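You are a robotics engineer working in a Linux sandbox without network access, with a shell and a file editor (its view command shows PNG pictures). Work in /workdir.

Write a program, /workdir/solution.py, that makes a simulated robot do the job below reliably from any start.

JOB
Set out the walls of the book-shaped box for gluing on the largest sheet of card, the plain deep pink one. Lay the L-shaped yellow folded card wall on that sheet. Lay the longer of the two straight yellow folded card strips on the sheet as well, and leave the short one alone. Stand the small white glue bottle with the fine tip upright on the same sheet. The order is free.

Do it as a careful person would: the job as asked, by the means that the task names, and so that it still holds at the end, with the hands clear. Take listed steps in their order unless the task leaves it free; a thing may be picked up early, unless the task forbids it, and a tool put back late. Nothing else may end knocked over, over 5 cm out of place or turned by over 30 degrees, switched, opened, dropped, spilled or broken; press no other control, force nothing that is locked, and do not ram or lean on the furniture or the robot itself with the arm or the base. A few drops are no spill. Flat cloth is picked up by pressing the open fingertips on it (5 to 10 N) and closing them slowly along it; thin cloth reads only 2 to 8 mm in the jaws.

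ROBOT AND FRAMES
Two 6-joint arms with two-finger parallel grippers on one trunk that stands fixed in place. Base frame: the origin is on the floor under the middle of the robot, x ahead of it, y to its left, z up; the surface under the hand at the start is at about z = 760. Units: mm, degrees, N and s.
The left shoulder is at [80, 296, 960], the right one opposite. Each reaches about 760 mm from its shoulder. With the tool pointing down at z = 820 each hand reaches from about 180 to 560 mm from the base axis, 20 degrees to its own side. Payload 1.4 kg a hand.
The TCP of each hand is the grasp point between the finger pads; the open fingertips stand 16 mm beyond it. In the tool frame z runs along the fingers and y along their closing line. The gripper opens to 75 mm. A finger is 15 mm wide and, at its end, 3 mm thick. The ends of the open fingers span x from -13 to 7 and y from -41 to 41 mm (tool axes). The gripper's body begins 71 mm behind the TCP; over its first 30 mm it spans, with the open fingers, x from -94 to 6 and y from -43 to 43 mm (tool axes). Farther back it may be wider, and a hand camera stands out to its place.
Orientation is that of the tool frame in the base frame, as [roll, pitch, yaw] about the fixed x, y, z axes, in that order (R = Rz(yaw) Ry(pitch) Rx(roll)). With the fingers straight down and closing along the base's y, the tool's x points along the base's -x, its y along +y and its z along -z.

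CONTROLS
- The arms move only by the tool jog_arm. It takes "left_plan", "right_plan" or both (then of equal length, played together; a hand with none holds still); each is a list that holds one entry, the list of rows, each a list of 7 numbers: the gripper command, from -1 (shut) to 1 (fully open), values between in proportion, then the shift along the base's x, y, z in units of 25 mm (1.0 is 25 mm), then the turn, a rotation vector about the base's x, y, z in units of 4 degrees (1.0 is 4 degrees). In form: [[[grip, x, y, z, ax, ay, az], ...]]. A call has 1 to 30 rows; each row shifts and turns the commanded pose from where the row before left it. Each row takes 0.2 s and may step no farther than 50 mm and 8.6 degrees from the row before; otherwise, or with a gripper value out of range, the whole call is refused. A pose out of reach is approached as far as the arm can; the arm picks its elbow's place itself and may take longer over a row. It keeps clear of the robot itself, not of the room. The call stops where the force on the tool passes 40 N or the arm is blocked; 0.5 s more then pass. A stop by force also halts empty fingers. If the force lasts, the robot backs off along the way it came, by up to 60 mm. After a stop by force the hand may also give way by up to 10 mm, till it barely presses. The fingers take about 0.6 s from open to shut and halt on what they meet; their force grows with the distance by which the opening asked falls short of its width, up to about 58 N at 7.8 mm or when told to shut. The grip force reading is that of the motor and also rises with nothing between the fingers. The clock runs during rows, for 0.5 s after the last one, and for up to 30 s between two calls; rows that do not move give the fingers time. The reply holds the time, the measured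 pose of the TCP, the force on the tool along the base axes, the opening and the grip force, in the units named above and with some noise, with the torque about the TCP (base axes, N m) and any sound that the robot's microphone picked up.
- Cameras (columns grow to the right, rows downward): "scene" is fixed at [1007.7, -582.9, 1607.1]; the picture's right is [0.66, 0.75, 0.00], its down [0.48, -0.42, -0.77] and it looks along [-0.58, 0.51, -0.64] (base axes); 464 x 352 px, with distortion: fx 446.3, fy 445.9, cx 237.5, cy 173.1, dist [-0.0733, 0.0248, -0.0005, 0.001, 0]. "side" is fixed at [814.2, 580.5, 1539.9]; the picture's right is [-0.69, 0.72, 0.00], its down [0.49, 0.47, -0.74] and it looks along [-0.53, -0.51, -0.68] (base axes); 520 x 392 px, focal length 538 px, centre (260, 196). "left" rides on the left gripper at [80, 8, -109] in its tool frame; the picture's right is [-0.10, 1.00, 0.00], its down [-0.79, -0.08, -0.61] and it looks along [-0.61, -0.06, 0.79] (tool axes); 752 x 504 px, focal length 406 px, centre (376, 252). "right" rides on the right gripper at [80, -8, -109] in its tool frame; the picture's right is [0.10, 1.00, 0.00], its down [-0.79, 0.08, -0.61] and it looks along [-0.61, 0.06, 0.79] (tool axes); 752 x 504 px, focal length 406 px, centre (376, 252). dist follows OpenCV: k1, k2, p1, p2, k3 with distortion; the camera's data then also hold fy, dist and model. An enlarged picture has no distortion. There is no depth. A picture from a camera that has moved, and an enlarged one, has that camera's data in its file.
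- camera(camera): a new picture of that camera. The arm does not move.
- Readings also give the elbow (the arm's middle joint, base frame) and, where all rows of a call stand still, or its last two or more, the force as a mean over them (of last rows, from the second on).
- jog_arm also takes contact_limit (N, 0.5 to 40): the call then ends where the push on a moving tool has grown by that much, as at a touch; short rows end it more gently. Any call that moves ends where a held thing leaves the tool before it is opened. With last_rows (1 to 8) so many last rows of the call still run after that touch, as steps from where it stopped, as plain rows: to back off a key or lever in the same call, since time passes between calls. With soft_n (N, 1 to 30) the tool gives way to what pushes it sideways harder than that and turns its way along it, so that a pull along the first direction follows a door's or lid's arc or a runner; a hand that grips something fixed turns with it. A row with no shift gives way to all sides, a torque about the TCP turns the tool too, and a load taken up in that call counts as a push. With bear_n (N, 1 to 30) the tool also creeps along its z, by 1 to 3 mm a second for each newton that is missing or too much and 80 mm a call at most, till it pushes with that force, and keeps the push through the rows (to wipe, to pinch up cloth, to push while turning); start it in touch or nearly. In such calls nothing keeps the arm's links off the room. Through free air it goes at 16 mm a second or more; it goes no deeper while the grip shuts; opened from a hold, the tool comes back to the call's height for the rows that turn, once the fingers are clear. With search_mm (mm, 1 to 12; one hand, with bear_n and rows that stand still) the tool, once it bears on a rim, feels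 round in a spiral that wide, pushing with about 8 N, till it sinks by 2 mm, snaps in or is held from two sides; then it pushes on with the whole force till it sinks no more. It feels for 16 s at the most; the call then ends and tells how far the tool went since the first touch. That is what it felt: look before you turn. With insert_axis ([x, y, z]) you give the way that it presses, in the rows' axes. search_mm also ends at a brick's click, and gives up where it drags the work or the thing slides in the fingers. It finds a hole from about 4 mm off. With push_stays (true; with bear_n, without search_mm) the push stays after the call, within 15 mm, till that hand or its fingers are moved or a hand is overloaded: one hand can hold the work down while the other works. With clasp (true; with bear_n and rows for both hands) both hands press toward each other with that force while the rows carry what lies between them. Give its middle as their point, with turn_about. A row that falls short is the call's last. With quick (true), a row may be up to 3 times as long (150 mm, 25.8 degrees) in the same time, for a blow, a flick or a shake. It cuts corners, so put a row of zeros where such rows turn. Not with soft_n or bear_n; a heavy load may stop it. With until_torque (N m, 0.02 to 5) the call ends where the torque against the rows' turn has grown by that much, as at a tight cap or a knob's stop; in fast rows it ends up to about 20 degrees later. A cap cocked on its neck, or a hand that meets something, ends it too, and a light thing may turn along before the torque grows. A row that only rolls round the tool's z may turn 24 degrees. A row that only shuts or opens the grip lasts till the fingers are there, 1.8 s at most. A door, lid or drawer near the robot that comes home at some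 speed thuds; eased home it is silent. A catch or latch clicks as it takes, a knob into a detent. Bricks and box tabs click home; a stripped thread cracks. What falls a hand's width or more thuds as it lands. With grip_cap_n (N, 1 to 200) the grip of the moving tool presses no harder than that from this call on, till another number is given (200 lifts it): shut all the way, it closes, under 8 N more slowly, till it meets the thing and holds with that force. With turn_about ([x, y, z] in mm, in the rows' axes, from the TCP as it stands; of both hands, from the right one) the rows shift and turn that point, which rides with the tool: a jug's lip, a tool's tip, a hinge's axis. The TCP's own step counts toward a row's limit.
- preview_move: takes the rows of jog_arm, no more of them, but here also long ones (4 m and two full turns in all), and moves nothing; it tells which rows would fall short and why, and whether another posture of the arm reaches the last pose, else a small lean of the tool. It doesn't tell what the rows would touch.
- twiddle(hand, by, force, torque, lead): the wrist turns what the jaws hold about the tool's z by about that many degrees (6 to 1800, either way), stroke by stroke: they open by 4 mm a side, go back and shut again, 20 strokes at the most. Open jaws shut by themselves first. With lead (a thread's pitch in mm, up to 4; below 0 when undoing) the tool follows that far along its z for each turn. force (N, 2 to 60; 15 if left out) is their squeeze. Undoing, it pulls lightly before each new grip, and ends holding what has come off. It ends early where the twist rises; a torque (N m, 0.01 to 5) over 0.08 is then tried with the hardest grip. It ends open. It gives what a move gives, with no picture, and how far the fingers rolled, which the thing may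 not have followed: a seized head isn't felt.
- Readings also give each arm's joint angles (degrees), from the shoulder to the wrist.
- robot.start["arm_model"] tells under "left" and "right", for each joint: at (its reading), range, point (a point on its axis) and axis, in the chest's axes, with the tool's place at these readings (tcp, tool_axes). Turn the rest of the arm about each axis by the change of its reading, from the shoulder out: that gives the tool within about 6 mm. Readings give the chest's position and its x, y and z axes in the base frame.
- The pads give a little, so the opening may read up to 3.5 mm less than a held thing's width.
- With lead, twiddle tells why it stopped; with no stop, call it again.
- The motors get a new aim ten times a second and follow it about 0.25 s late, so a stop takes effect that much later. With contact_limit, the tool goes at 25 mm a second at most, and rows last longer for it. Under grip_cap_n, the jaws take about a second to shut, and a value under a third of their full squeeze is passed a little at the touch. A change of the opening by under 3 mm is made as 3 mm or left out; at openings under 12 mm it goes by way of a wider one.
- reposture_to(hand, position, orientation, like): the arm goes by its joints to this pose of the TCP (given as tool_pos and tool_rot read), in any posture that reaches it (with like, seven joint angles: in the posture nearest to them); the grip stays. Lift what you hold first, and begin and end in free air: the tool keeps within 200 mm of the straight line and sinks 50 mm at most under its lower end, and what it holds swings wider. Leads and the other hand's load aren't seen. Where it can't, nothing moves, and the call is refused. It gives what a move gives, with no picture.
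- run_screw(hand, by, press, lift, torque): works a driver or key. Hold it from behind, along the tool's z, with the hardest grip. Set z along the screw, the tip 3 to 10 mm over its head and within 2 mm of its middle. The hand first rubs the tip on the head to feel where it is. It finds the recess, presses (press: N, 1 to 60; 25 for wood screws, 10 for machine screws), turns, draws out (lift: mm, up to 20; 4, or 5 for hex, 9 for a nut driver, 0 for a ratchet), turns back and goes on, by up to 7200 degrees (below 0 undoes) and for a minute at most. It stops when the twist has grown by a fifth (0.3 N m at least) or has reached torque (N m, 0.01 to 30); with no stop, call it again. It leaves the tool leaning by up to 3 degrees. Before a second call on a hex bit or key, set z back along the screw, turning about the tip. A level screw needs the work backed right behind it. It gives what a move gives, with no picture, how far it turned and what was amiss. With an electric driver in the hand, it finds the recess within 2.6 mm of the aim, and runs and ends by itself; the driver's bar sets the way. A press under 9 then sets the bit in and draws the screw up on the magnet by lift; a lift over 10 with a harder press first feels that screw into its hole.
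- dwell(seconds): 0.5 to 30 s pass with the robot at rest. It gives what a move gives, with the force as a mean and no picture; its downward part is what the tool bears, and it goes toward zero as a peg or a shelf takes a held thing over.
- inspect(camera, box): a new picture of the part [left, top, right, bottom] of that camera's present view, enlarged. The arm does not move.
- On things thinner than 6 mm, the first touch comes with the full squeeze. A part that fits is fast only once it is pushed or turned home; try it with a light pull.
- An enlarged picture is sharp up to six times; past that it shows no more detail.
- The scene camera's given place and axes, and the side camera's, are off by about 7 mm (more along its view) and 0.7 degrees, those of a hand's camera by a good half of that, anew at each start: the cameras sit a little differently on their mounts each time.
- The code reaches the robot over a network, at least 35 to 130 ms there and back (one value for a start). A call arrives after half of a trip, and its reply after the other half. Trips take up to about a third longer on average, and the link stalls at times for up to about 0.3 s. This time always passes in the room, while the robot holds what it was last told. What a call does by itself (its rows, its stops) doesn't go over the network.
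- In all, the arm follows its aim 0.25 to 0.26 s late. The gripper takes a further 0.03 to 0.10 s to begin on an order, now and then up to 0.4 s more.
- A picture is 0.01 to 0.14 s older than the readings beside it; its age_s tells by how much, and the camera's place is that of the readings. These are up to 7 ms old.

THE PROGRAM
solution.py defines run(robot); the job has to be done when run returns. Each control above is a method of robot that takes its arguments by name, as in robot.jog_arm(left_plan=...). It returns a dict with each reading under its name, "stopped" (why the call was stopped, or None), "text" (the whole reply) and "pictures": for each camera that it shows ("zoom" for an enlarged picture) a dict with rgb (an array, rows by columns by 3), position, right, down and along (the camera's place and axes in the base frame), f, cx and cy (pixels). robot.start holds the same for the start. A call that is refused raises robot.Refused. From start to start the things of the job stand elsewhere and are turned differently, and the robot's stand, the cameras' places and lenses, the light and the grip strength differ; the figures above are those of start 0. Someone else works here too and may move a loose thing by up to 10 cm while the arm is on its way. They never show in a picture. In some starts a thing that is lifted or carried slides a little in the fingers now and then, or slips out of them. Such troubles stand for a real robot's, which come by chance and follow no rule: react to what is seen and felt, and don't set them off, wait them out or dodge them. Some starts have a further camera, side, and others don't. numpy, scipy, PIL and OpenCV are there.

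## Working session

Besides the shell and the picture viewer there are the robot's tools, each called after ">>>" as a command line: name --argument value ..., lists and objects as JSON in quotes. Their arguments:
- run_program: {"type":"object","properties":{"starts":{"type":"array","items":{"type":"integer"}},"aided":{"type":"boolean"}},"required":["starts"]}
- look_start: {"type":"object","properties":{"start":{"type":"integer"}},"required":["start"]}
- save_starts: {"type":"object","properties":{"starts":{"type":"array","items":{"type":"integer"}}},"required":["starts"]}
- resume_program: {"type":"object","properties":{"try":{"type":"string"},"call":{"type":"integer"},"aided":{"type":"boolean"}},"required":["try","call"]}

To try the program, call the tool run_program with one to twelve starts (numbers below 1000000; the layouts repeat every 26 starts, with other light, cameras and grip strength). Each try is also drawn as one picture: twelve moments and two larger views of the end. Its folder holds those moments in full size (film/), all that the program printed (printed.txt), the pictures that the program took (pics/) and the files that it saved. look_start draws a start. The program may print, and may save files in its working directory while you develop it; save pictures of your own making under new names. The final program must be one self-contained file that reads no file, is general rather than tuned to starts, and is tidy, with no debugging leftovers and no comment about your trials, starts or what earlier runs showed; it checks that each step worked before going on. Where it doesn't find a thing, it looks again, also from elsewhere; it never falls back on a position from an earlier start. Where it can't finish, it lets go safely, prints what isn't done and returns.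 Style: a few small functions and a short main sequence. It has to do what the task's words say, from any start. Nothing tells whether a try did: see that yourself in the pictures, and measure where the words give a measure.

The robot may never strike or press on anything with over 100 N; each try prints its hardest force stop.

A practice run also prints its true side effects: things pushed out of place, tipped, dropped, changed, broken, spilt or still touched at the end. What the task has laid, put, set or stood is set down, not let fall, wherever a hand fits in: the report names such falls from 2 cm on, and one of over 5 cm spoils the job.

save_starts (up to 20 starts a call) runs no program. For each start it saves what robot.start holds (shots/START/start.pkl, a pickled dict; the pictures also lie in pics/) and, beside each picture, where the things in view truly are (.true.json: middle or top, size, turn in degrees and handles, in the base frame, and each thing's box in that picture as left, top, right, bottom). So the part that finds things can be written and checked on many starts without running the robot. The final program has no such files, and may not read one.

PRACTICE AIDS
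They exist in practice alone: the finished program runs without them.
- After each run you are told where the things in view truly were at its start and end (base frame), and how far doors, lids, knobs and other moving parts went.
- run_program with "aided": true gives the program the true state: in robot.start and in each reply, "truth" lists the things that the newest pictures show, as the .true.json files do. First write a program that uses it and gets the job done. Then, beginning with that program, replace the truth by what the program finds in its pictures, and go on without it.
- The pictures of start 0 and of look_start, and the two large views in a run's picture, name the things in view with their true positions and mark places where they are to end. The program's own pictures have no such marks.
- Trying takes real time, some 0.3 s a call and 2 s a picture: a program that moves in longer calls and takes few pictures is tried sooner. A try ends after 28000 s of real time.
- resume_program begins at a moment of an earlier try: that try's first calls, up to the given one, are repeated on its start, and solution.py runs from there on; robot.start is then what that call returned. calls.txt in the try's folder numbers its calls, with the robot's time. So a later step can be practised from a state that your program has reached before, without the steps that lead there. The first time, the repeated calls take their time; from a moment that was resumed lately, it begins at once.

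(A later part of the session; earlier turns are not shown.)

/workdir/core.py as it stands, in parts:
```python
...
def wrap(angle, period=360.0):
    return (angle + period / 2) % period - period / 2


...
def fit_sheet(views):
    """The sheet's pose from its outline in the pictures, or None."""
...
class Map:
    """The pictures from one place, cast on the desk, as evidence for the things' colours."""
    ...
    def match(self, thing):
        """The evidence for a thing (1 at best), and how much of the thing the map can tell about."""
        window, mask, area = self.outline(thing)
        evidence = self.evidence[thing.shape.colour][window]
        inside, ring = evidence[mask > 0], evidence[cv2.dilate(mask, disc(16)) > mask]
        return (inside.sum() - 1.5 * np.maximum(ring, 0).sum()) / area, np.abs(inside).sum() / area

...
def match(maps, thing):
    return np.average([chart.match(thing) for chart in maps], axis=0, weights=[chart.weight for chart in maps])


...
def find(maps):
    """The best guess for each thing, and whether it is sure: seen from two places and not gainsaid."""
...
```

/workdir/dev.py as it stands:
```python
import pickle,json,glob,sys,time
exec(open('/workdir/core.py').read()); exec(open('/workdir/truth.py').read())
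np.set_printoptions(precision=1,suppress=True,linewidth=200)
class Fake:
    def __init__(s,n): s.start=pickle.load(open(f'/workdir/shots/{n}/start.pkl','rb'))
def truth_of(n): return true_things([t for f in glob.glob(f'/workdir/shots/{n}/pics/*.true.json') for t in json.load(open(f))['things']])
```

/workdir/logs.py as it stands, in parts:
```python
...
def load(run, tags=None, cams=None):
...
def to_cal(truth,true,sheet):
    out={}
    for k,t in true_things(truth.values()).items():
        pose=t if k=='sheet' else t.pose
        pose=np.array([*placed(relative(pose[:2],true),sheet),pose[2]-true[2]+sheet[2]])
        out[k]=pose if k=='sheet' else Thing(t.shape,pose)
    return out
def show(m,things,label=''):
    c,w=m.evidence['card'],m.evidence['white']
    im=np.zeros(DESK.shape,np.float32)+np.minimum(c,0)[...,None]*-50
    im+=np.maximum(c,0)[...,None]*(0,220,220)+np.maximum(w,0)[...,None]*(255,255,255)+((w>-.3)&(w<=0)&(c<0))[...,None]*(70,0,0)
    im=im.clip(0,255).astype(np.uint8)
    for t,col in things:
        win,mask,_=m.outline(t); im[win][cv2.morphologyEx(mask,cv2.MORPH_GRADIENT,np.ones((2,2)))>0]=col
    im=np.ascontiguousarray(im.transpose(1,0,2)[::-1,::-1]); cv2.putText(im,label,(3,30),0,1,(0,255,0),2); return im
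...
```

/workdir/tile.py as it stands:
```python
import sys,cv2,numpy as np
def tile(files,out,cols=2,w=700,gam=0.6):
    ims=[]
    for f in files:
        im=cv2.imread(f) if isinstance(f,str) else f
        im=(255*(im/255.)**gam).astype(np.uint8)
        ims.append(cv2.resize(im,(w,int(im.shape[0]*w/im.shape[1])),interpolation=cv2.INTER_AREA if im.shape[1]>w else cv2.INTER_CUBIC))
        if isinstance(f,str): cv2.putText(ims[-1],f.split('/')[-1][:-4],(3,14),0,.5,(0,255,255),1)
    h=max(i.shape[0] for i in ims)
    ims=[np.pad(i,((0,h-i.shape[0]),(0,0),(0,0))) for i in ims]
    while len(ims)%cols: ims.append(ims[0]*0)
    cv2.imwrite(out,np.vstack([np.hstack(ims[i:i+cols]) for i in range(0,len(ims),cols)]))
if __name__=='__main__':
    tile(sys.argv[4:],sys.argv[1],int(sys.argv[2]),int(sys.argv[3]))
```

>>> run_program --starts '[0,20,19,2]' --aided true

```text
start 0: the program ran to its end; ended at 238 s after 155 calls; force stops 0; side effects: none; picture: runs/008_start0/film.png
truly, at the start (base frame, mm): folded card corner middle [330.0, 368.0, 770.0], turned 125.0 degrees; sheet of card middle [530.0, 50.0, 762.0], turned 0.0 degrees; long folded card strip middle [356.0, 13.0, 768.0], turned 0.0 degrees; fine-tip glue bottle middle [369.0, -58.0, 801.0], turned -161.0 degrees; yellow fold middle [324.0, 292.0, 783.0], turned to 0.0 degrees (shut -4.0, open 15.0); yellow fold middle [368.0, 322.0, 795.0], turned to 0.0 degrees (shut -9.0, open 23.0); yellow fold middle [324.0, 293.0, 776.0], turned to 0.0 degrees (shut -6.0, open 11.0); yellow fold middle [369.0, 323.0, 783.0], turned to 0.0 degrees (shut -6.0, open 14.0); yellow fold middle [324.0, 293.0, 769.0], turned to 0.0 degrees (shut -4.0, open 8.0); yellow fold middle [279.0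, 294.0, 782.0], turned to 0.0 degrees (shut -5.0, open 16.0); yellow fold middle [279.0, 295.0, 779.0], turned to 0.0 degrees (shut -6.0, open 14.0); yellow fold middle [350.0, -7.0, 767.0], turned to -0.0 degrees (shut -41.0, open 135.0); yellow fold middle [413.0, 352.0, 807.0], turned to 0.0 degrees (shut -9.0, open 23.0); yellow fold middle [324.0, 293.0, 762.0], turned to 0.0 degrees (shut -4.0, open 5.0); yellow fold middle [370.0, 324.0, 773.0], turned to 0.0 degrees (shut -5.0, open 11.0); yellow fold middle [357.0, -2.0, 768.0], turned to -0.0 degrees (shut -43.0, open 133.0)
truly, at the end (base frame, mm): folded card corner middle [520.0, 21.0, 771.0], turned -1.0 degrees; sheet of card middle [529.0, 51.0, 762.0], turned -1.0 degrees; long folded card strip middle [539.0, 164.0, 769.0], turned 0.0 degrees; fine-tip glue bottle middle [533.0, -43.0, 803.0], turned 138.0 degrees; yellow fold middle [236.0, 650.0, 765.0], turned to 0.0 degrees (shut -67.0, open 109.0); short folded card strip middle [250.0, 650.0, 765.0], turned -90.0 degrees; yellow fold middle [264.0, 650.0, 765.0], turned to -0.0 degrees (shut -67.0, open 109.0); yellow fold middle [279.0, 650.0, 765.0], turned to 0.0 degrees (shut -67.0, open 109.0)
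truly, parts that move: yellow fold turns from -4 (shut) to 15 (open) degrees: 0 at the start, 0 to 0 on the way, 0 at the end; yellow fold turns from -9 (shut) to 23 (open) degrees: 0 at the start, 0 to 0 on the way, 0 at the end; yellow fold turns from -6 (shut) to 11 (open) degrees: 0 at the start, 0 to 0 on the way, 0 at the end; yellow fold turns from -6 (shut) to 14 (open) degrees: 0 at the start, 0 to 0 on the way, 0 at the end; yellow fold turns from -4 (shut) to 8 (open) degrees: 0 at the start, 0 to 0 on the way, 0 at the end; yellow fold turns from -5 (shut) to 16 (open) degrees: 0 at the start, 0 to 0.1 on the way, 0.1 at the end; yellow fold turns from -6 (shut) to 14 (open) degrees: 0 at the start, 0 to 0 on the way, 0 at the end; yellow fold turns from -41 (shut) to 135 (open) degrees: -0 at the start, -0 to -0 on the way, -0 at the end
All three things are on the sheet.

start 20: the program ran to its end; ended at 210 s after 154 calls; force stops 0; side effects: none; picture: runs/008_start20/film.png
truly, at the start (base frame, mm): folded card corner middle [454.0, 239.0, 769.0], turned 22.0 degrees; sheet of card middle [680.0, 0.0, 762.0], turned 0.0 degrees; long folded card strip middle [506.0, -37.0, 768.0], turned 0.0 degrees; fine-tip glue bottle middle [441.0, -267.0, 801.0], turned -142.0 degrees; yellow fold middle [417.0, -53.0, 766.0], turned to 0.0 degrees (shut -40.0, open 40.0); yellow fold middle [417.0, -48.0, 766.0], turned to -0.1 degrees (shut -40.0, open 40.0); yellow fold middle [417.0, -43.0, 767.0], turned to -0.1 degrees (shut -40.0, open 40.0); yellow fold middle [417.0, -37.0, 767.0], turned to -0.1 degrees (shut -40.0, open 40.0); yellow fold middle [417.0, -32.0, 767.0], turned to -0.0 degrees (shut -40.0, open 40.0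); yellow fold middle [417.0, -27.0, 767.0], turned to 0.0 degrees (shut -40.0, open 40.0); yellow fold middle [500.0, -57.0, 767.0], turned to -0.0 degrees (shut -41.0, open 135.0); yellow fold middle [507.0, -52.0, 768.0], turned to -0.0 degrees (shut -43.0, open 133.0); yellow fold middle [506.0, -47.0, 768.0], turned to -0.0 degrees (shut -45.0, open 131.0); yellow fold middle [506.0, -42.0, 768.0], turned to -0.5 degrees (shut -47.0, open 129.0); yellow fold middle [506.0, -32.0, 768.0], turned to -0.0 degrees (shut -49.0, open 127.0); yellow fold middle [500.0, -24.0, 768.0], turned to -2.6 degrees (shut -25.0, open 151.0)
truly, at the end (base frame, mm): folded card corner middle [654.0, 46.0, 771.0], turned 2.0 degrees; sheet of card middle [678.0, -1.0, 762.0], turned 1.0 degrees; long folded card strip middle [683.0, -42.0, 769.0], turned 31.0 degrees; fine-tip glue bottle middle [602.0, -131.0, 803.0], turned -173.0 degrees; yellow fold middle [386.0, 543.0, 765.0], turned to 0.0 degrees (shut -40.0, open 40.0); yellow fold middle [386.0, 600.0, 765.0], turned to 0.0 degrees (shut -67.0, open 109.0); yellow fold middle [400.0, 543.0, 765.0], turned to 0.0 degrees (shut -40.0, open 40.0); short folded card strip middle [400.0, 600.0, 765.0], turned -90.0 degrees; yellow fold middle [414.0, 543.0, 765.0], turned to 0.0 degrees (shut -40.0, open 40.0); yellow fold middle [386.0, 657.0, 765.0], turned to 0.0 degrees (shut -40.0, open 40.0); yellow fold middle [415.0, 600.0, 765.0], turned to -0.0 degrees (shut -67.0, open 109.0); yellow fold middle [422.0, 600.0, 765.0], turned to 0.0 degrees (shut -67.0, open 109.0); yellow fold middle [400.0, 657.0, 765.0], turned to 0.0 degrees (shut -40.0, open 40.0); yellow fold middle [429.0, 600.0, 765.0], turned to 0.0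 degrees (shut -67.0, open 109.0); yellow fold middle [415.0, 657.0, 765.0], turned to 0.0 degrees (shut -40.0, open 40.0)
truly, parts that move: yellow fold turns from -40 (shut) to 40 (open) degrees: 0 at the start, -0.1 to 0 on the way, 0 at the end; yellow fold turns from -40 (shut) to 40 (open) degrees: -0.1 at the start, -0.1 to -0.1 on the way, -0.1 at the end; yellow fold turns from -40 (shut) to 40 (open) degrees: -0 at the start, -0 to -0 on the way, 0 at the end; yellow fold turns from -41 (shut) to 135 (open) degrees: -0 at the start, -0 to -0 on the way, -0 at the end; yellow fold turns from -43 (shut) to 133 (open) degrees: -0 at the start, -0 to -0 on the way, -0 at the end; yellow fold turns from -45 (shut) to 131 (open) degrees: -0 at the start, -0 to -0 on the way, -0 at the end; yellow fold turns from -47 (shut) to 129 (open) degrees: -0.5 at the start, -0.5 to -0.5 on the way, -0.5 at the end; yellow fold turns from -49 (shut) to 127 (open) degrees: -0 at the start, -0 to -0 on the way, -0 at the end
All three things are on the sheet.

start 19: the program ran to its end; ended at 212 s after 149 calls; force stops 0; side effects: none; picture: runs/008_start19/film.png
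truly, at the start (base frame, mm): folded card corner middle [367.0, 77.0, 769.0], turned -90.0 degrees; sheet of card middle [580.0, -100.0, 762.0], turned 0.0 degrees; long folded card strip middle [406.0, -126.0, 772.0], turned 0.0 degrees; fine-tip glue bottle middle [368.0, -156.0, 801.0], turned -101.0 degrees; yellow fold middle [286.0, 443.0, 765.0], turned to 0.0 degrees (shut -40.0, open 40.0); yellow fold middle [293.0, 443.0, 765.0], turned to -0.0 degrees (shut -40.0, open 40.0); yellow fold middle [300.0, 443.0, 765.0], turned to 0.0 degrees (shut -40.0, open 40.0); yellow fold middle [307.0, 443.0, 765.0], turned to -0.0 degrees (shut -40.0, open 40.0); yellow fold middle [314.0, 443.0, 765.0], turned to 0.0 degrees (shut -40.0, open 40.0); yellow fold middle [322.0, 443.0, 765.0], turned to -0.0 degrees (shut -40.0, open 40.0); yellow fold middle [286.0, 500.0, 765.0], turned to 0.0 degrees (shut -67.0, open 109.0); yellow fold middle [279.0, 500.0, 765.0], turned to 0.0 degrees (shut -67.0, open 109.0); yellow fold middle [293.0, 500.0, 765.0], turned to -0.0 degrees (shut -67.0, open 109.0); short folded card strip middle [300.0, 500.0, 765.0], turned -90.0 degrees; yellow fold middle [307.0, 500.0, 765.0], turned to 0.0 degrees (shut -67.0, open 109.0); yellow fold middle [314.0, 500.0, 765.0], turned to -0.0 degrees (shut -67.0, open 109.0)
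truly, at the end (base frame, mm): folded card corner middle [577.0, -70.0, 771.0], turned 1.0 degrees; sheet of card middle [580.0, -100.0, 762.0], turned 0.0 degrees; long folded card strip middle [578.0, -208.0, 769.0], turned 0.0 degrees; fine-tip glue bottle middle [564.0, -100.0, 803.0], turned -68.0 degrees; yellow fold middle [286.0, 500.0, 765.0], turned to 0.0 degrees (shut -67.0, open 109.0); yellow fold middle [286.0, 443.0, 765.0], turned to 0.0 degrees (shut -40.0, open 40.0); short folded card strip middle [300.0, 500.0, 765.0], turned -90.0 degrees; yellow fold middle [300.0, 443.0, 765.0], turned to 0.0 degrees (shut -40.0, open 40.0); yellow fold middle [314.0, 500.0, 765.0], turned to -0.0 degrees (shut -67.0, open 109.0); yellow fold middle [314.0, 443.0, 765.0], turned to 0.0 degrees (shut -40.0, open 40.0); yellow fold middle [329.0, 500.0, 765.0], turned to 0.0 degrees (shut -67.0, open 109.0)
truly, parts that move: yellow fold turns from -40 (shut) to 40 (open) degrees: 0 at the start, 0 to 0 on the way, 0 at the end; yellow fold turns from -40 (shut) to 40 (open) degrees: 0 at the start, 0 to 0 on the way, 0 at the end; yellow fold turns from -40 (shut) to 40 (open) degrees: 0 at the start, 0 to 0 on the way, 0 at the end; yellow fold turns from -67 (shut) to 109 (open) degrees: 0 at the start, 0 to 0 on the way, 0 at the end; yellow fold turns from -67 (shut) to 109 (open) degrees: 0 at the start, 0 to 0 on the way, 0 at the end; yellow fold turns from -67 (shut) to 109 (open) degrees: -0 at the start, -0 to -0 on the way, -0 at the end; yellow fold turns from -67 (shut) to 109 (open) degrees: 0 at the start, 0 to 0 on the way, 0 at the end; yellow fold turns from -67 (shut) to 109 (open) degrees: -0 at the start, -0 to -0 on the way, -0 at the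 end
All three things are on the sheet.

start 2: the program ran to its end; ended at 271 s after 178 calls; force stops 0; side effects: none; picture: runs/008_start2/film.png
truly, at the start (base frame, mm): folded card corner middle [314.0, 174.0, 769.0], turned 28.0 degrees; sheet of card middle [530.0, 50.0, 762.0], turned 0.0 degrees; long folded card strip middle [356.0, 13.0, 768.0], turned 0.0 degrees; fine-tip glue bottle middle [241.0, -103.0, 801.0], turned -25.0 degrees; yellow fold middle [313.0, 266.0, 801.0], turned to 0.0 degrees (shut -8.0, open 21.0); yellow fold middle [290.0, 92.0, 805.0], turned to 0.0 degrees (shut -9.0, open 23.0); yellow fold middle [265.0, 141.0, 794.0], turned to 0.0 degrees (shut -9.0, open 23.0); yellow fold middle [314.0, 267.0, 793.0], turned to 0.0 degrees (shut -6.0, open 14.0); yellow fold middle [280.0, 250.0, 791.0], turned to 0.0 degrees (shut -8.0, open 21.0); yellow fold middle [265.0, 140.0, 788.0], turned to 0.0 degrees (shut -7.0, open 15.0); yellow fold middle [291.0, 92.0, 797.0], turned to 0.0 degrees (shut -7.0, open 15.0); yellow fold middle [281.0, 250.0, 786.0], turned to 0.0 degrees (shut -6.0, open 14.0); yellow fold middle [266.0, 140.0, 782.0], turned to 0.0 degrees (shut -6.0, open 14.0); yellow fold middle [291.0, 91.0, 788.0], turned to 0.0 degrees (shut -6.0, open 14.0); yellow fold middle [315.0, 267.0, 778.0], turned to 0.0 degrees (shut -5.0, open 10.0); yellow fold middle [266.0, 139.0, 777.0], turned to 0.0 degrees (shut -6.0, open 12.0)
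truly, at the end (base frame, mm): folded card corner middle [617.0, 83.0, 771.0], turned 31.0 degrees; sheet of card middle [537.0, 53.0, 762.0], turned 1.0 degrees; long folded card strip middle [488.0, 65.0, 769.0], turned -89.0 degrees; fine-tip glue bottle middle [541.0, -45.0, 803.0], turned 101.0 degrees; yellow fold middle [236.0, 650.0, 765.0], turned to 0.0 degrees (shut -67.0, open 109.0); short folded card strip middle [250.0, 650.0, 765.0], turned -90.0 degrees; yellow fold middle [265.0, 650.0, 765.0], turned to -0.0 degrees (shut -67.0, open 109.0); yellow fold middle [279.0, 650.0, 765.0], turned to 0.0 degrees (shut -67.0, open 109.0)
truly, parts that move: yellow fold turns from -8 (shut) to 21 (open) degrees: 0 at the start, 0 to 0 on the way, 0 at the end; yellow fold turns from -9 (shut) to 23 (open) degrees: 0 at the start, 0 to 0 on the way, 0 at the end; yellow fold turns from -9 (shut) to 23 (open) degrees: 0 at the start, 0 to 0 on the way, 0 at the end; yellow fold turns from -6 (shut) to 14 (open) degrees: 0 at the start, 0 to 0 on the way, 0 at the end; yellow fold turns from -8 (shut) to 21 (open) degrees: 0 at the start, 0 to 0 on the way, 0 at the end; yellow fold turns from -7 (shut) to 15 (open) degrees: 0 at the start, 0 to 0 on the way, 0 at the end; yellow fold turns from -7 (shut) to 15 (open) degrees: 0 at the start, 0 to 0 on the way, 0 at the end; yellow fold turns from -6 (shut) to 14 (open) degrees: 0 at the start, 0 to 0 on the way, 0 at the end
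All three things are on the sheet.
```

```bash
cd /workdir && for s in 0 20 19 2; do echo == $s; cat runs/008_start$s/notes.txt | cut -c1-260; done
```

```text
== 0
calib [530.4  51.3  -0. ] [0.9 0.7 0.7 0.8 1.  1.  0.6 0.8 0.6 0.7] [array([ 0. , -0.1,  0.3,  2.4, -2. , -0.2,  4.7,  6.3, -2.8]), array([-0. , -0.6,  0.6, -0.6,  1.6,  0.5, -4.1, -1.7, -2.4])]
survey0 t46 2 maps [530.4  51.3  -0.1] wall [-1.  1. -1.] m-206 strip [-2. -1.  0.] m-162 bottle [-0. -0.  0.] m-69
move0 bottle right [ 0.  0. 17. 90.] 25.0 [530.2 -44.7 299.9]
  close [-3.  -0.8  0. ] bottle [-3. -1.  0.]
  hold 25.7 [364.7 -58.8 790.4  90.   24.7] [-1.8, -1.2, 0.5]
  hold 25.7 [364.6 -60.3 806.5  90.   24.2] [0.6, 0.3, -2.0]
  hold 25.7 [531.5 -45.4 815.4  29.8  25.3] [4.9, 3.1, 0.6]
  let go 25.7 [   1.     0.     0.4 -360.    -0. ] [-2.8, -1.9, 1.1]
survey1 t111 3 maps [530.4  51.4  -0.1] wall [-1.  2. -1.] m-205 strip [-1. -2.  1.] m-162 bottle [-1.  0.  0.] m42
move1 strip left [  0.    0.    2.5 180. ] 18.0 [530.5 163.4 179.9]
  close [-0.7 -0.  -1.1] strip [-2. -2.  0.]
  hold 1.2 [349.4   9.6 779.1   0.1  18.1] [-0.5, 1.2, 2.0]
  hold 1.2 [350.5   8.9 797.1   0.1  17.9] [-0.4, 0.5, -2.3]
  hold 1.2 [530.8 163.7 799.   -0.4  18. ] [-9.2, 2.6, 0.9]
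  let go 1.2 [  -1.4   -0.7   -1.  -360.2   -0.3] [0.0, 0.1, 1.3]
survey2 t174 3 maps [528.9  52.   -1.1] wall [ 1.  2. -1.] m-209 strip [-2.  1.  0.] m19 bottle [-0.  1.  0.] m43
move2 wall left [-58.5  45.    4.  -90. ] 10.0 [518.2  20.2  -1.1]
  close [-3.1  0.6  1.1] wall [-3.  2.  0.]
  hold 12.1 [322.1 298.6 779.   35.4   9.3] [-0.1, -0.2, 1.5]
  hold 12.1 [321.9 298.3 805.1  35.4   9.4] [0.1, 0.1, -3.3]
  hold 12.1 [462.2  64.9 810.6 -91.   10.4] [1.4, -0.9, 1.3]
  let go 12.1 [-0.2  0.4  0.9 -0.1 -0.1] [-8.3, 5.0, 2.3]
survey3 t232 3 maps [529.1  52.1  -1.1] wall [-1. -1. -0.] m28 strip [-2.  1.  0.] m19 bottle [-1.  1.  0.] m43
== 20
calib [683.9  -0.7  -0.1] [0.7 0.8 0.8 0.8 1.1 0.7 0.8 1. ] [array([  0. ,   0.2,   0.3,  -2.4,  -1.6,   0.2, -11.2,   3.8,   2.5]), array([  0.1,   0.2,   0.2,  -4.2,   0.4,   1.8, -16.9,  -1.1,   2.5])]
survey0 t42 2 maps [684.1  -0.9  -0.1] wall [ 1. -1. -1.] m-212 strip [-3. -1.  0.] m-163 bottle [-0.  0.  0.] m-147
move0 strip right [-60.    0.    2.5   0. ] 37.0 [684.1 -48.9  29.9]
  close [0.8 0.8 0. ] strip [-2.  0.  0.]
  hold 1.6 [443.5 -40.3 777.   -0.1  37.1] [-1.8, -1.1, 0.1]
  hold 1.6 [443.2 -39.8 794.7   0.   36.8] [-0.8, -0.3, -2.0]
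  hold 1.6 [632.2 -79.9 797.4  29.9  36.7] [8.2, 2.8, -0.5]
  let go 1.6 [-0.3 -0.1 -1.7  0.2  0. ] [-10.8, -3.6, 1.4]
survey1 t103 2 maps [682.4  -1.9   0.5] wall [-1. -2. -1.] m-206 strip [-1. -0. -1.] m22 bottle [ 1. -2.  0.] m-148
move1 bottle right [ 0.  0. 17. 45.] 31.0 [ 603.5 -130.6  330.5]
  close [-4.5  2.2  0. ] bottle [-3. -0.  0.]
  hold 25.7 [ 439.  -265.9  791.5   44.6   30.8] [0.4, 0.9, 1.3]
  hold 25.7 [ 437.8 -266.5  808.1   44.6   30.5] [-0.7, 1.1, -3.6]
  hold 25.7 [ 604.6 -130.5  813.    15.6   31. ] [-6.9, -1.1, 0.5]
  let go 25.7 [  -0.6    0.3    1.5 -359.9   -0.2] [-0.7, -1.2, 1.1]
survey2 t152 3 maps [682.4  -1.9   0.5] wall [-1. -2. -1.] m-207 strip [-1.  0. -1.] m22 bottle [-1.  0.  0.] m7
move2 wall left [-20.   83.5   4.    0. ] 37.0 [652.   45.9   0.5]
  close [-5.3  1.2  0.5] wall [-6. -1. -1.]
  hold 11.5 [404.4 309.6 779.3  21.4  36.9] [-1.1, -0.1, 2.5]
  hold 11.5 [403.9 309.3 796.9  21.5  36.8] [-1.3, 0.6, -3.0]
  hold 11.5 [630.2 129.8 795.9   0.4  36.6] [0.2, 1.1, 0.8]
  let go 11.5 [ 0.3 -0.5  2.  -0.1  0.5] [-0.6, 0.5, 2.2]
survey3 t204 3 maps [682.4  -1.9   0.5] wall [-1. -1. -2.] m12 strip [-0.  1.  0.] m23 bottle [-1.  0.  0.] m7
== 19
calib [581.6 -98.8   0.1] [0.8 0.7 0.6 1.  0.7 0.8 0.8 1.  0.8 1.3] [array([-0.7, -0.4,  0.5,  3.4, -0. , -2.5, 12.7,  6.7, -4.1]), array([  0.3,  -0. ,   0.2,  -2.2,   0.4,   0.8, -11.7,   1.5,  -1.1])]
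survey0 t47 2 maps [581.5 -99.    0.1] wall [-1. -0.  0.] m-198 strip* [-1.  0. -1.] m-161 bottle [-2.  0.  0.] m-122
move0 bottle right [ 0.  0. 17.  0.] 25.0 [565.5 -99.   30.1]
  close [-0.8  0.8  0. ] bottle [-2.  1.  0.]
  hold 26.0 [ 367.7 -154.4  792.1    0.3   25. ] [0.2, 0.8, 1.2]
  hold 26.0 [ 368.4 -154.2  842.6    0.2   25. ] [1.6, -0.1, -2.5]
  hold 26.0 [564.7 -99.3 843.9  30.3  24.6] [-9.1, -2.9, -0.5]
  let go 26.0 [ 1.2 -0.4  0.5  0.1  0.2] [5.4, 2.0, 2.5]
survey1 t111 3 maps [581.6 -98.9   0.1] wall [-2. -1. -1.] m-198 strip [-1. -0. -0.] m-160 bottle [-0. -1.  0.] m76
move1 strip right [-15.    0.    2.5   0. ] 18.0 [ 571.7 -210.9    0.1]
  close [-0.7  0.8  0. ] strip [-1.  1. -0.]
  hold 1.4 [ 385.7 -123.8  776.5   -2.7   17.4] [-0.3, -0.1, 0.9]
  hold 1.4 [ 385.3 -124.3  794.4   -2.6   17.2] [2.4, 1.6, -2.6]
  hold 1.4 [ 556.5 -211.2  801.1   -0.2   18. ] [0.3, 0.7, 1.3]
  let go 1.4 [-0.1 -0.5  0.3  0.  -0. ] [4.8, 1.9, 0.9]
survey2 t158 3 maps [581.2 -98.7  -0.2] wall [-2. -2. -1.] m-199 strip [-1. -1.  0.] m11 bottle [ 0. -1.  0.] m76
move2 wall left [-20.   83.5   4.    0. ] 37.0 [571.3 -66.7  -0.2]
  close [-1.4  4.5 -0.5] wall [-4.  2. -2.]
  hold 11.7 [449.1  99.1 777.5 -91.7  36.8] [0.4, 0.1, 1.2]
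  hold 11.7 [449.6  98.4 796.9 -91.8  36.6] [-0.7, -0.4, -3.2]
  hold 11.7 [551.7  16.5 798.4  -0.   36.9] [0.5, 0.0, 1.2]
  let go 11.7 [ 0.3 -1.   1.4  0.1  0.3] [1.8, -0.2, 0.5]
survey3 t210 2 maps [581.2 -98.7  -0.2] wall [ 0. -2. -1.] m32 strip [1. 1. 0.] m13 bottle [-1. -1.  0.] m75
== 2
calib [534.2  51.2  -0.1] [0.9 0.7 0.7 1.  0.9 0.7 0.8 0.9 0.7 0.9] [array([-0.2, -0.4,  0.7, -0.2, -1.6, -1.4, -0.3,  7. , -2.1]), array([ 0.6, -0.5,  0.3, -1.9,  0.1,  1.8, -8.4, -1. , -2.5])]
survey0 t113 10 maps [534.3  51.2  -0. ] strip [-1. -3.  0.] m-161 bottle [-3.  1.  0.] m-200
move0 strip left [0.  0.  2.5 0. ] 18.0 [484.3  67.2 270. ]
  close [2.2 0.8 0. ] strip [ 1. -2.  0.]
  hold 1.3 [353.5  10.5 778.    0.4  17.6] [-0.8, 0.2, 1.4]
  hold 1.3 [354.   11.2 796.5   0.4  17.4] [-1.0, 0.6, -2.2]
  hold 1.3 [483.6  67.9 797.2 -90.1  18.1] [0.0, -0.7, 0.5]
  let go 1.3 [  -0.1    0.6   -1.1 -360.    -0.2] [-0.1, 0.1, -0.6]
survey1 t171 3 maps [536.   51.4  -0.2] wall [-2. -2. -1.] m-213 strip [-2.  1.  0.] m36 bottle [-2. -1.  0.] m-201
move1 wall left [-58.5 -15.    4.  -90. ] 31.0 [616.2  83.   29.8]
  close [0.  0.  0.5] wall [-2. -2. -0.]
  hold 11.3 [271.3 132.9 779.4 -61.8  30.8] [-0.4, 0.0, 3.2]
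  hold 11.2 [271.3 131.6 805.9 -62.1  31. ] [1.3, 0.4, -3.6]
  hold 10.9 [572.7  39.9 807.1 -60.3  31.2] [7.1, -3.5, 0.8]
  let go 11.0 [ 1.4 -0.6  2.6 -0.   0.7] [-5.5, 1.2, 2.8]
survey2 t214 2 maps [541.2  54.1   0.8] wall [ 1.  0. -1.] m6 strip [ 2.  1. -1.] m37 bottle [-1. -0.  0.] m-208
move2 bottle left [  0.   0.  17. 210.] 37.0 [542.6 -41.9 120.8]
  close [ 0. -3.  0.] bottle [-1. -3.  0.]
  hold 26.0 [ 243.  -102.8  789.4 -150.2   36.9] [1.2, -2.2, 1.8]
  hold 26.0 [ 244.2 -104.1  811.4 -150.2   36.8] [-0.2, 0.0, 0.5]
  hold 25.9 [542.2 -41.5 813.1 -29.1  37. ] [-6.6, 3.2, 0.8]
  let go 25.9 [   0.     0.2    0.  -359.8    0.1] [-0.2, -0.1, 2.5]
survey3 t270 2 maps [541.3  54.1   0.8] wall [ 1.  0. -1.] m6 strip [ 2.  1. -1.] m37 bottle [-1. -0.  0.] m37
```

View /workdir/runs/008_start2/film.png

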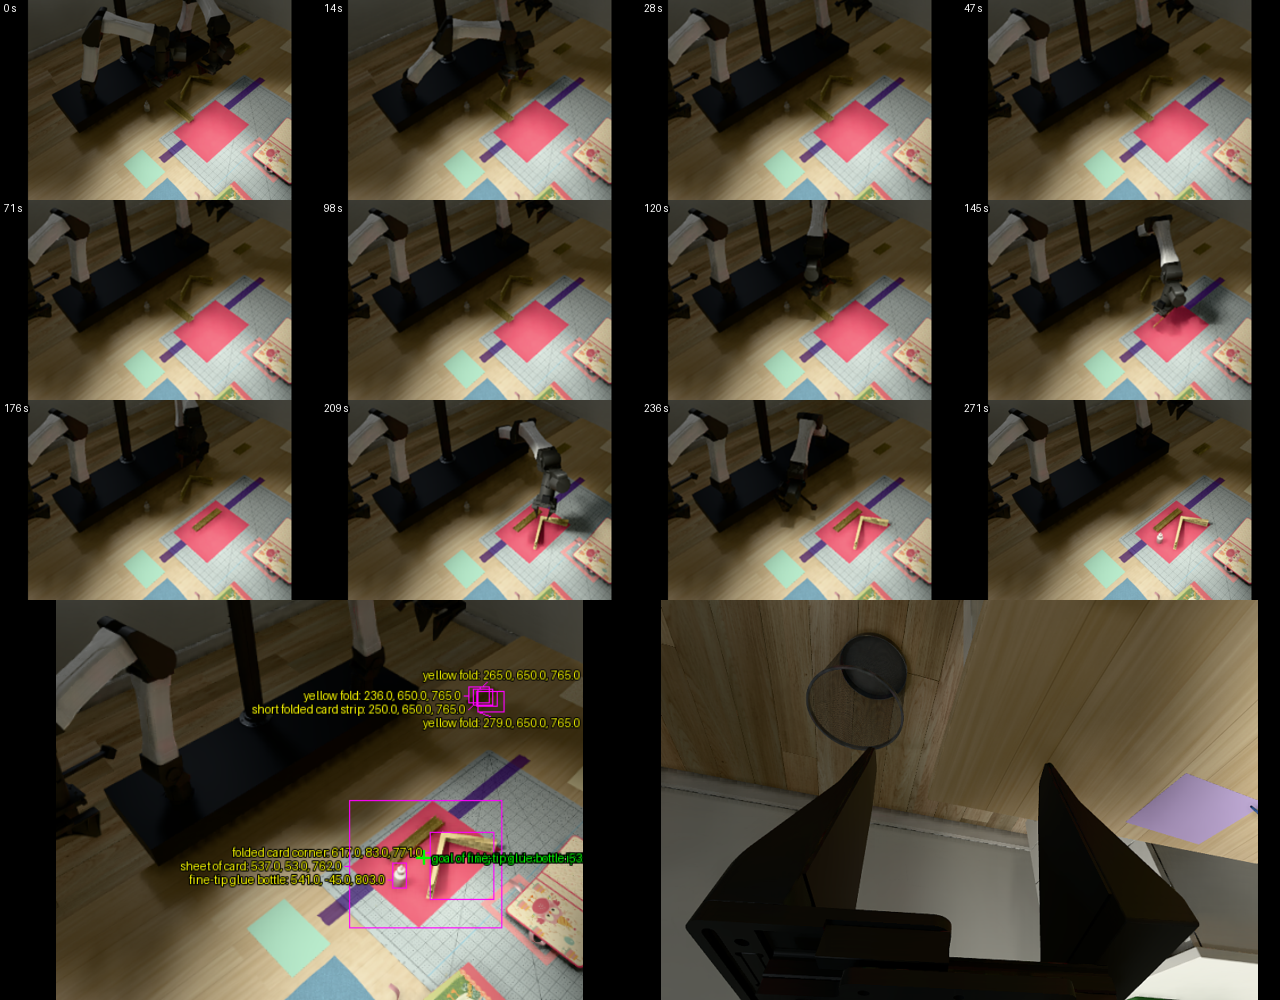

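```bash
cd /workdir && cat >> logs.py <<'E'
def maps_of(run,tag,V=None):
    V=[v for v in (V or load(run,[tag])) if v.L['tag']==tag]; G={}
    for v in V: G.setdefault(v.camera if not v.joints else v.i,[]).append(v)
    sheet=fit_sheet([v for v in V if not v.joints]); sheet=V[0].L['sheet'] if sheet is None else sheet
    T=V[-1].L['truth']; S=T.get('sheet of card'); true=np.array([*S['centre'][:2],sheet[2]+wrap(S['yaw']-sheet[2],180)]) if S else None
    return [Map(g,sheet) for g in G.values()],list(G.values()),sheet,to_cal(T,true,sheet) if S else {}
E
cat > rs.py <<'E'
exec(open('logs.py').read())
maps,G,sheet,T=maps_of(sys.argv[1],sys.argv[2]); n=int(sys.argv[3]) if len(sys.argv)>3 else 4
maps=maps[:n]; sure,doubt=find(maps)
for t in sure+doubt: print(t.shape.name,t.pose,any(t is s for s in sure),[np.round(m.match(t),2).tolist() for m in maps])
for k,t in T.items():
    if k!='sheet': print('true',k,t.pose,[np.round(m.match(t),2).tolist() for m in maps])
ims=[show(m,[(t,(0,0,255)) for t in sure]+[(t,(255,0,255)) for t in doubt],g[0].camera) for m,g in zip(maps,G)]
ims+=[g[0].rgb[...,::-1] for g in G[:n]]
tile(ims,'v/a.png',len(maps),min(800,1900//len(maps)),.8)
E
python3 rs.py 008_start2 survey0 4
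```

```text
long strip [353.7  11.    0.5] True [[0.85, 0.98], [0.83, 0.96], [0.0, 0.0], [0.0, 0.0]]
glue bottle [ 243.5 -101.     0. ] True [[0.77, 0.96], [0.69, 0.95], [0.0, 0.0], [0.0, 0.0]]
L-shaped wall [329.6 668.7  -6.5] False [[0.12999999523162842, 0.30000001192092896], [0.0, 0.0], [0.03999999910593033, 0.20999999344348907], [0.029999999329447746, 0.23999999463558197]]
true bottle [ 245.2 -101.6   -0. ] [[0.74, 0.96], [0.65, 0.94], [0.0, 0.0], [0.0, 0.0]]
true strip [354.2  11.3  -0. ] [[0.82, 0.97], [0.82, 0.95], [0.0, 0.0], [0.0, 0.0]]
true wall [318.4 175.3  28. ] [[-0.09, 0.89], [0.1, 0.86], [0.0, 0.0], [0.0, 0.0]]
```

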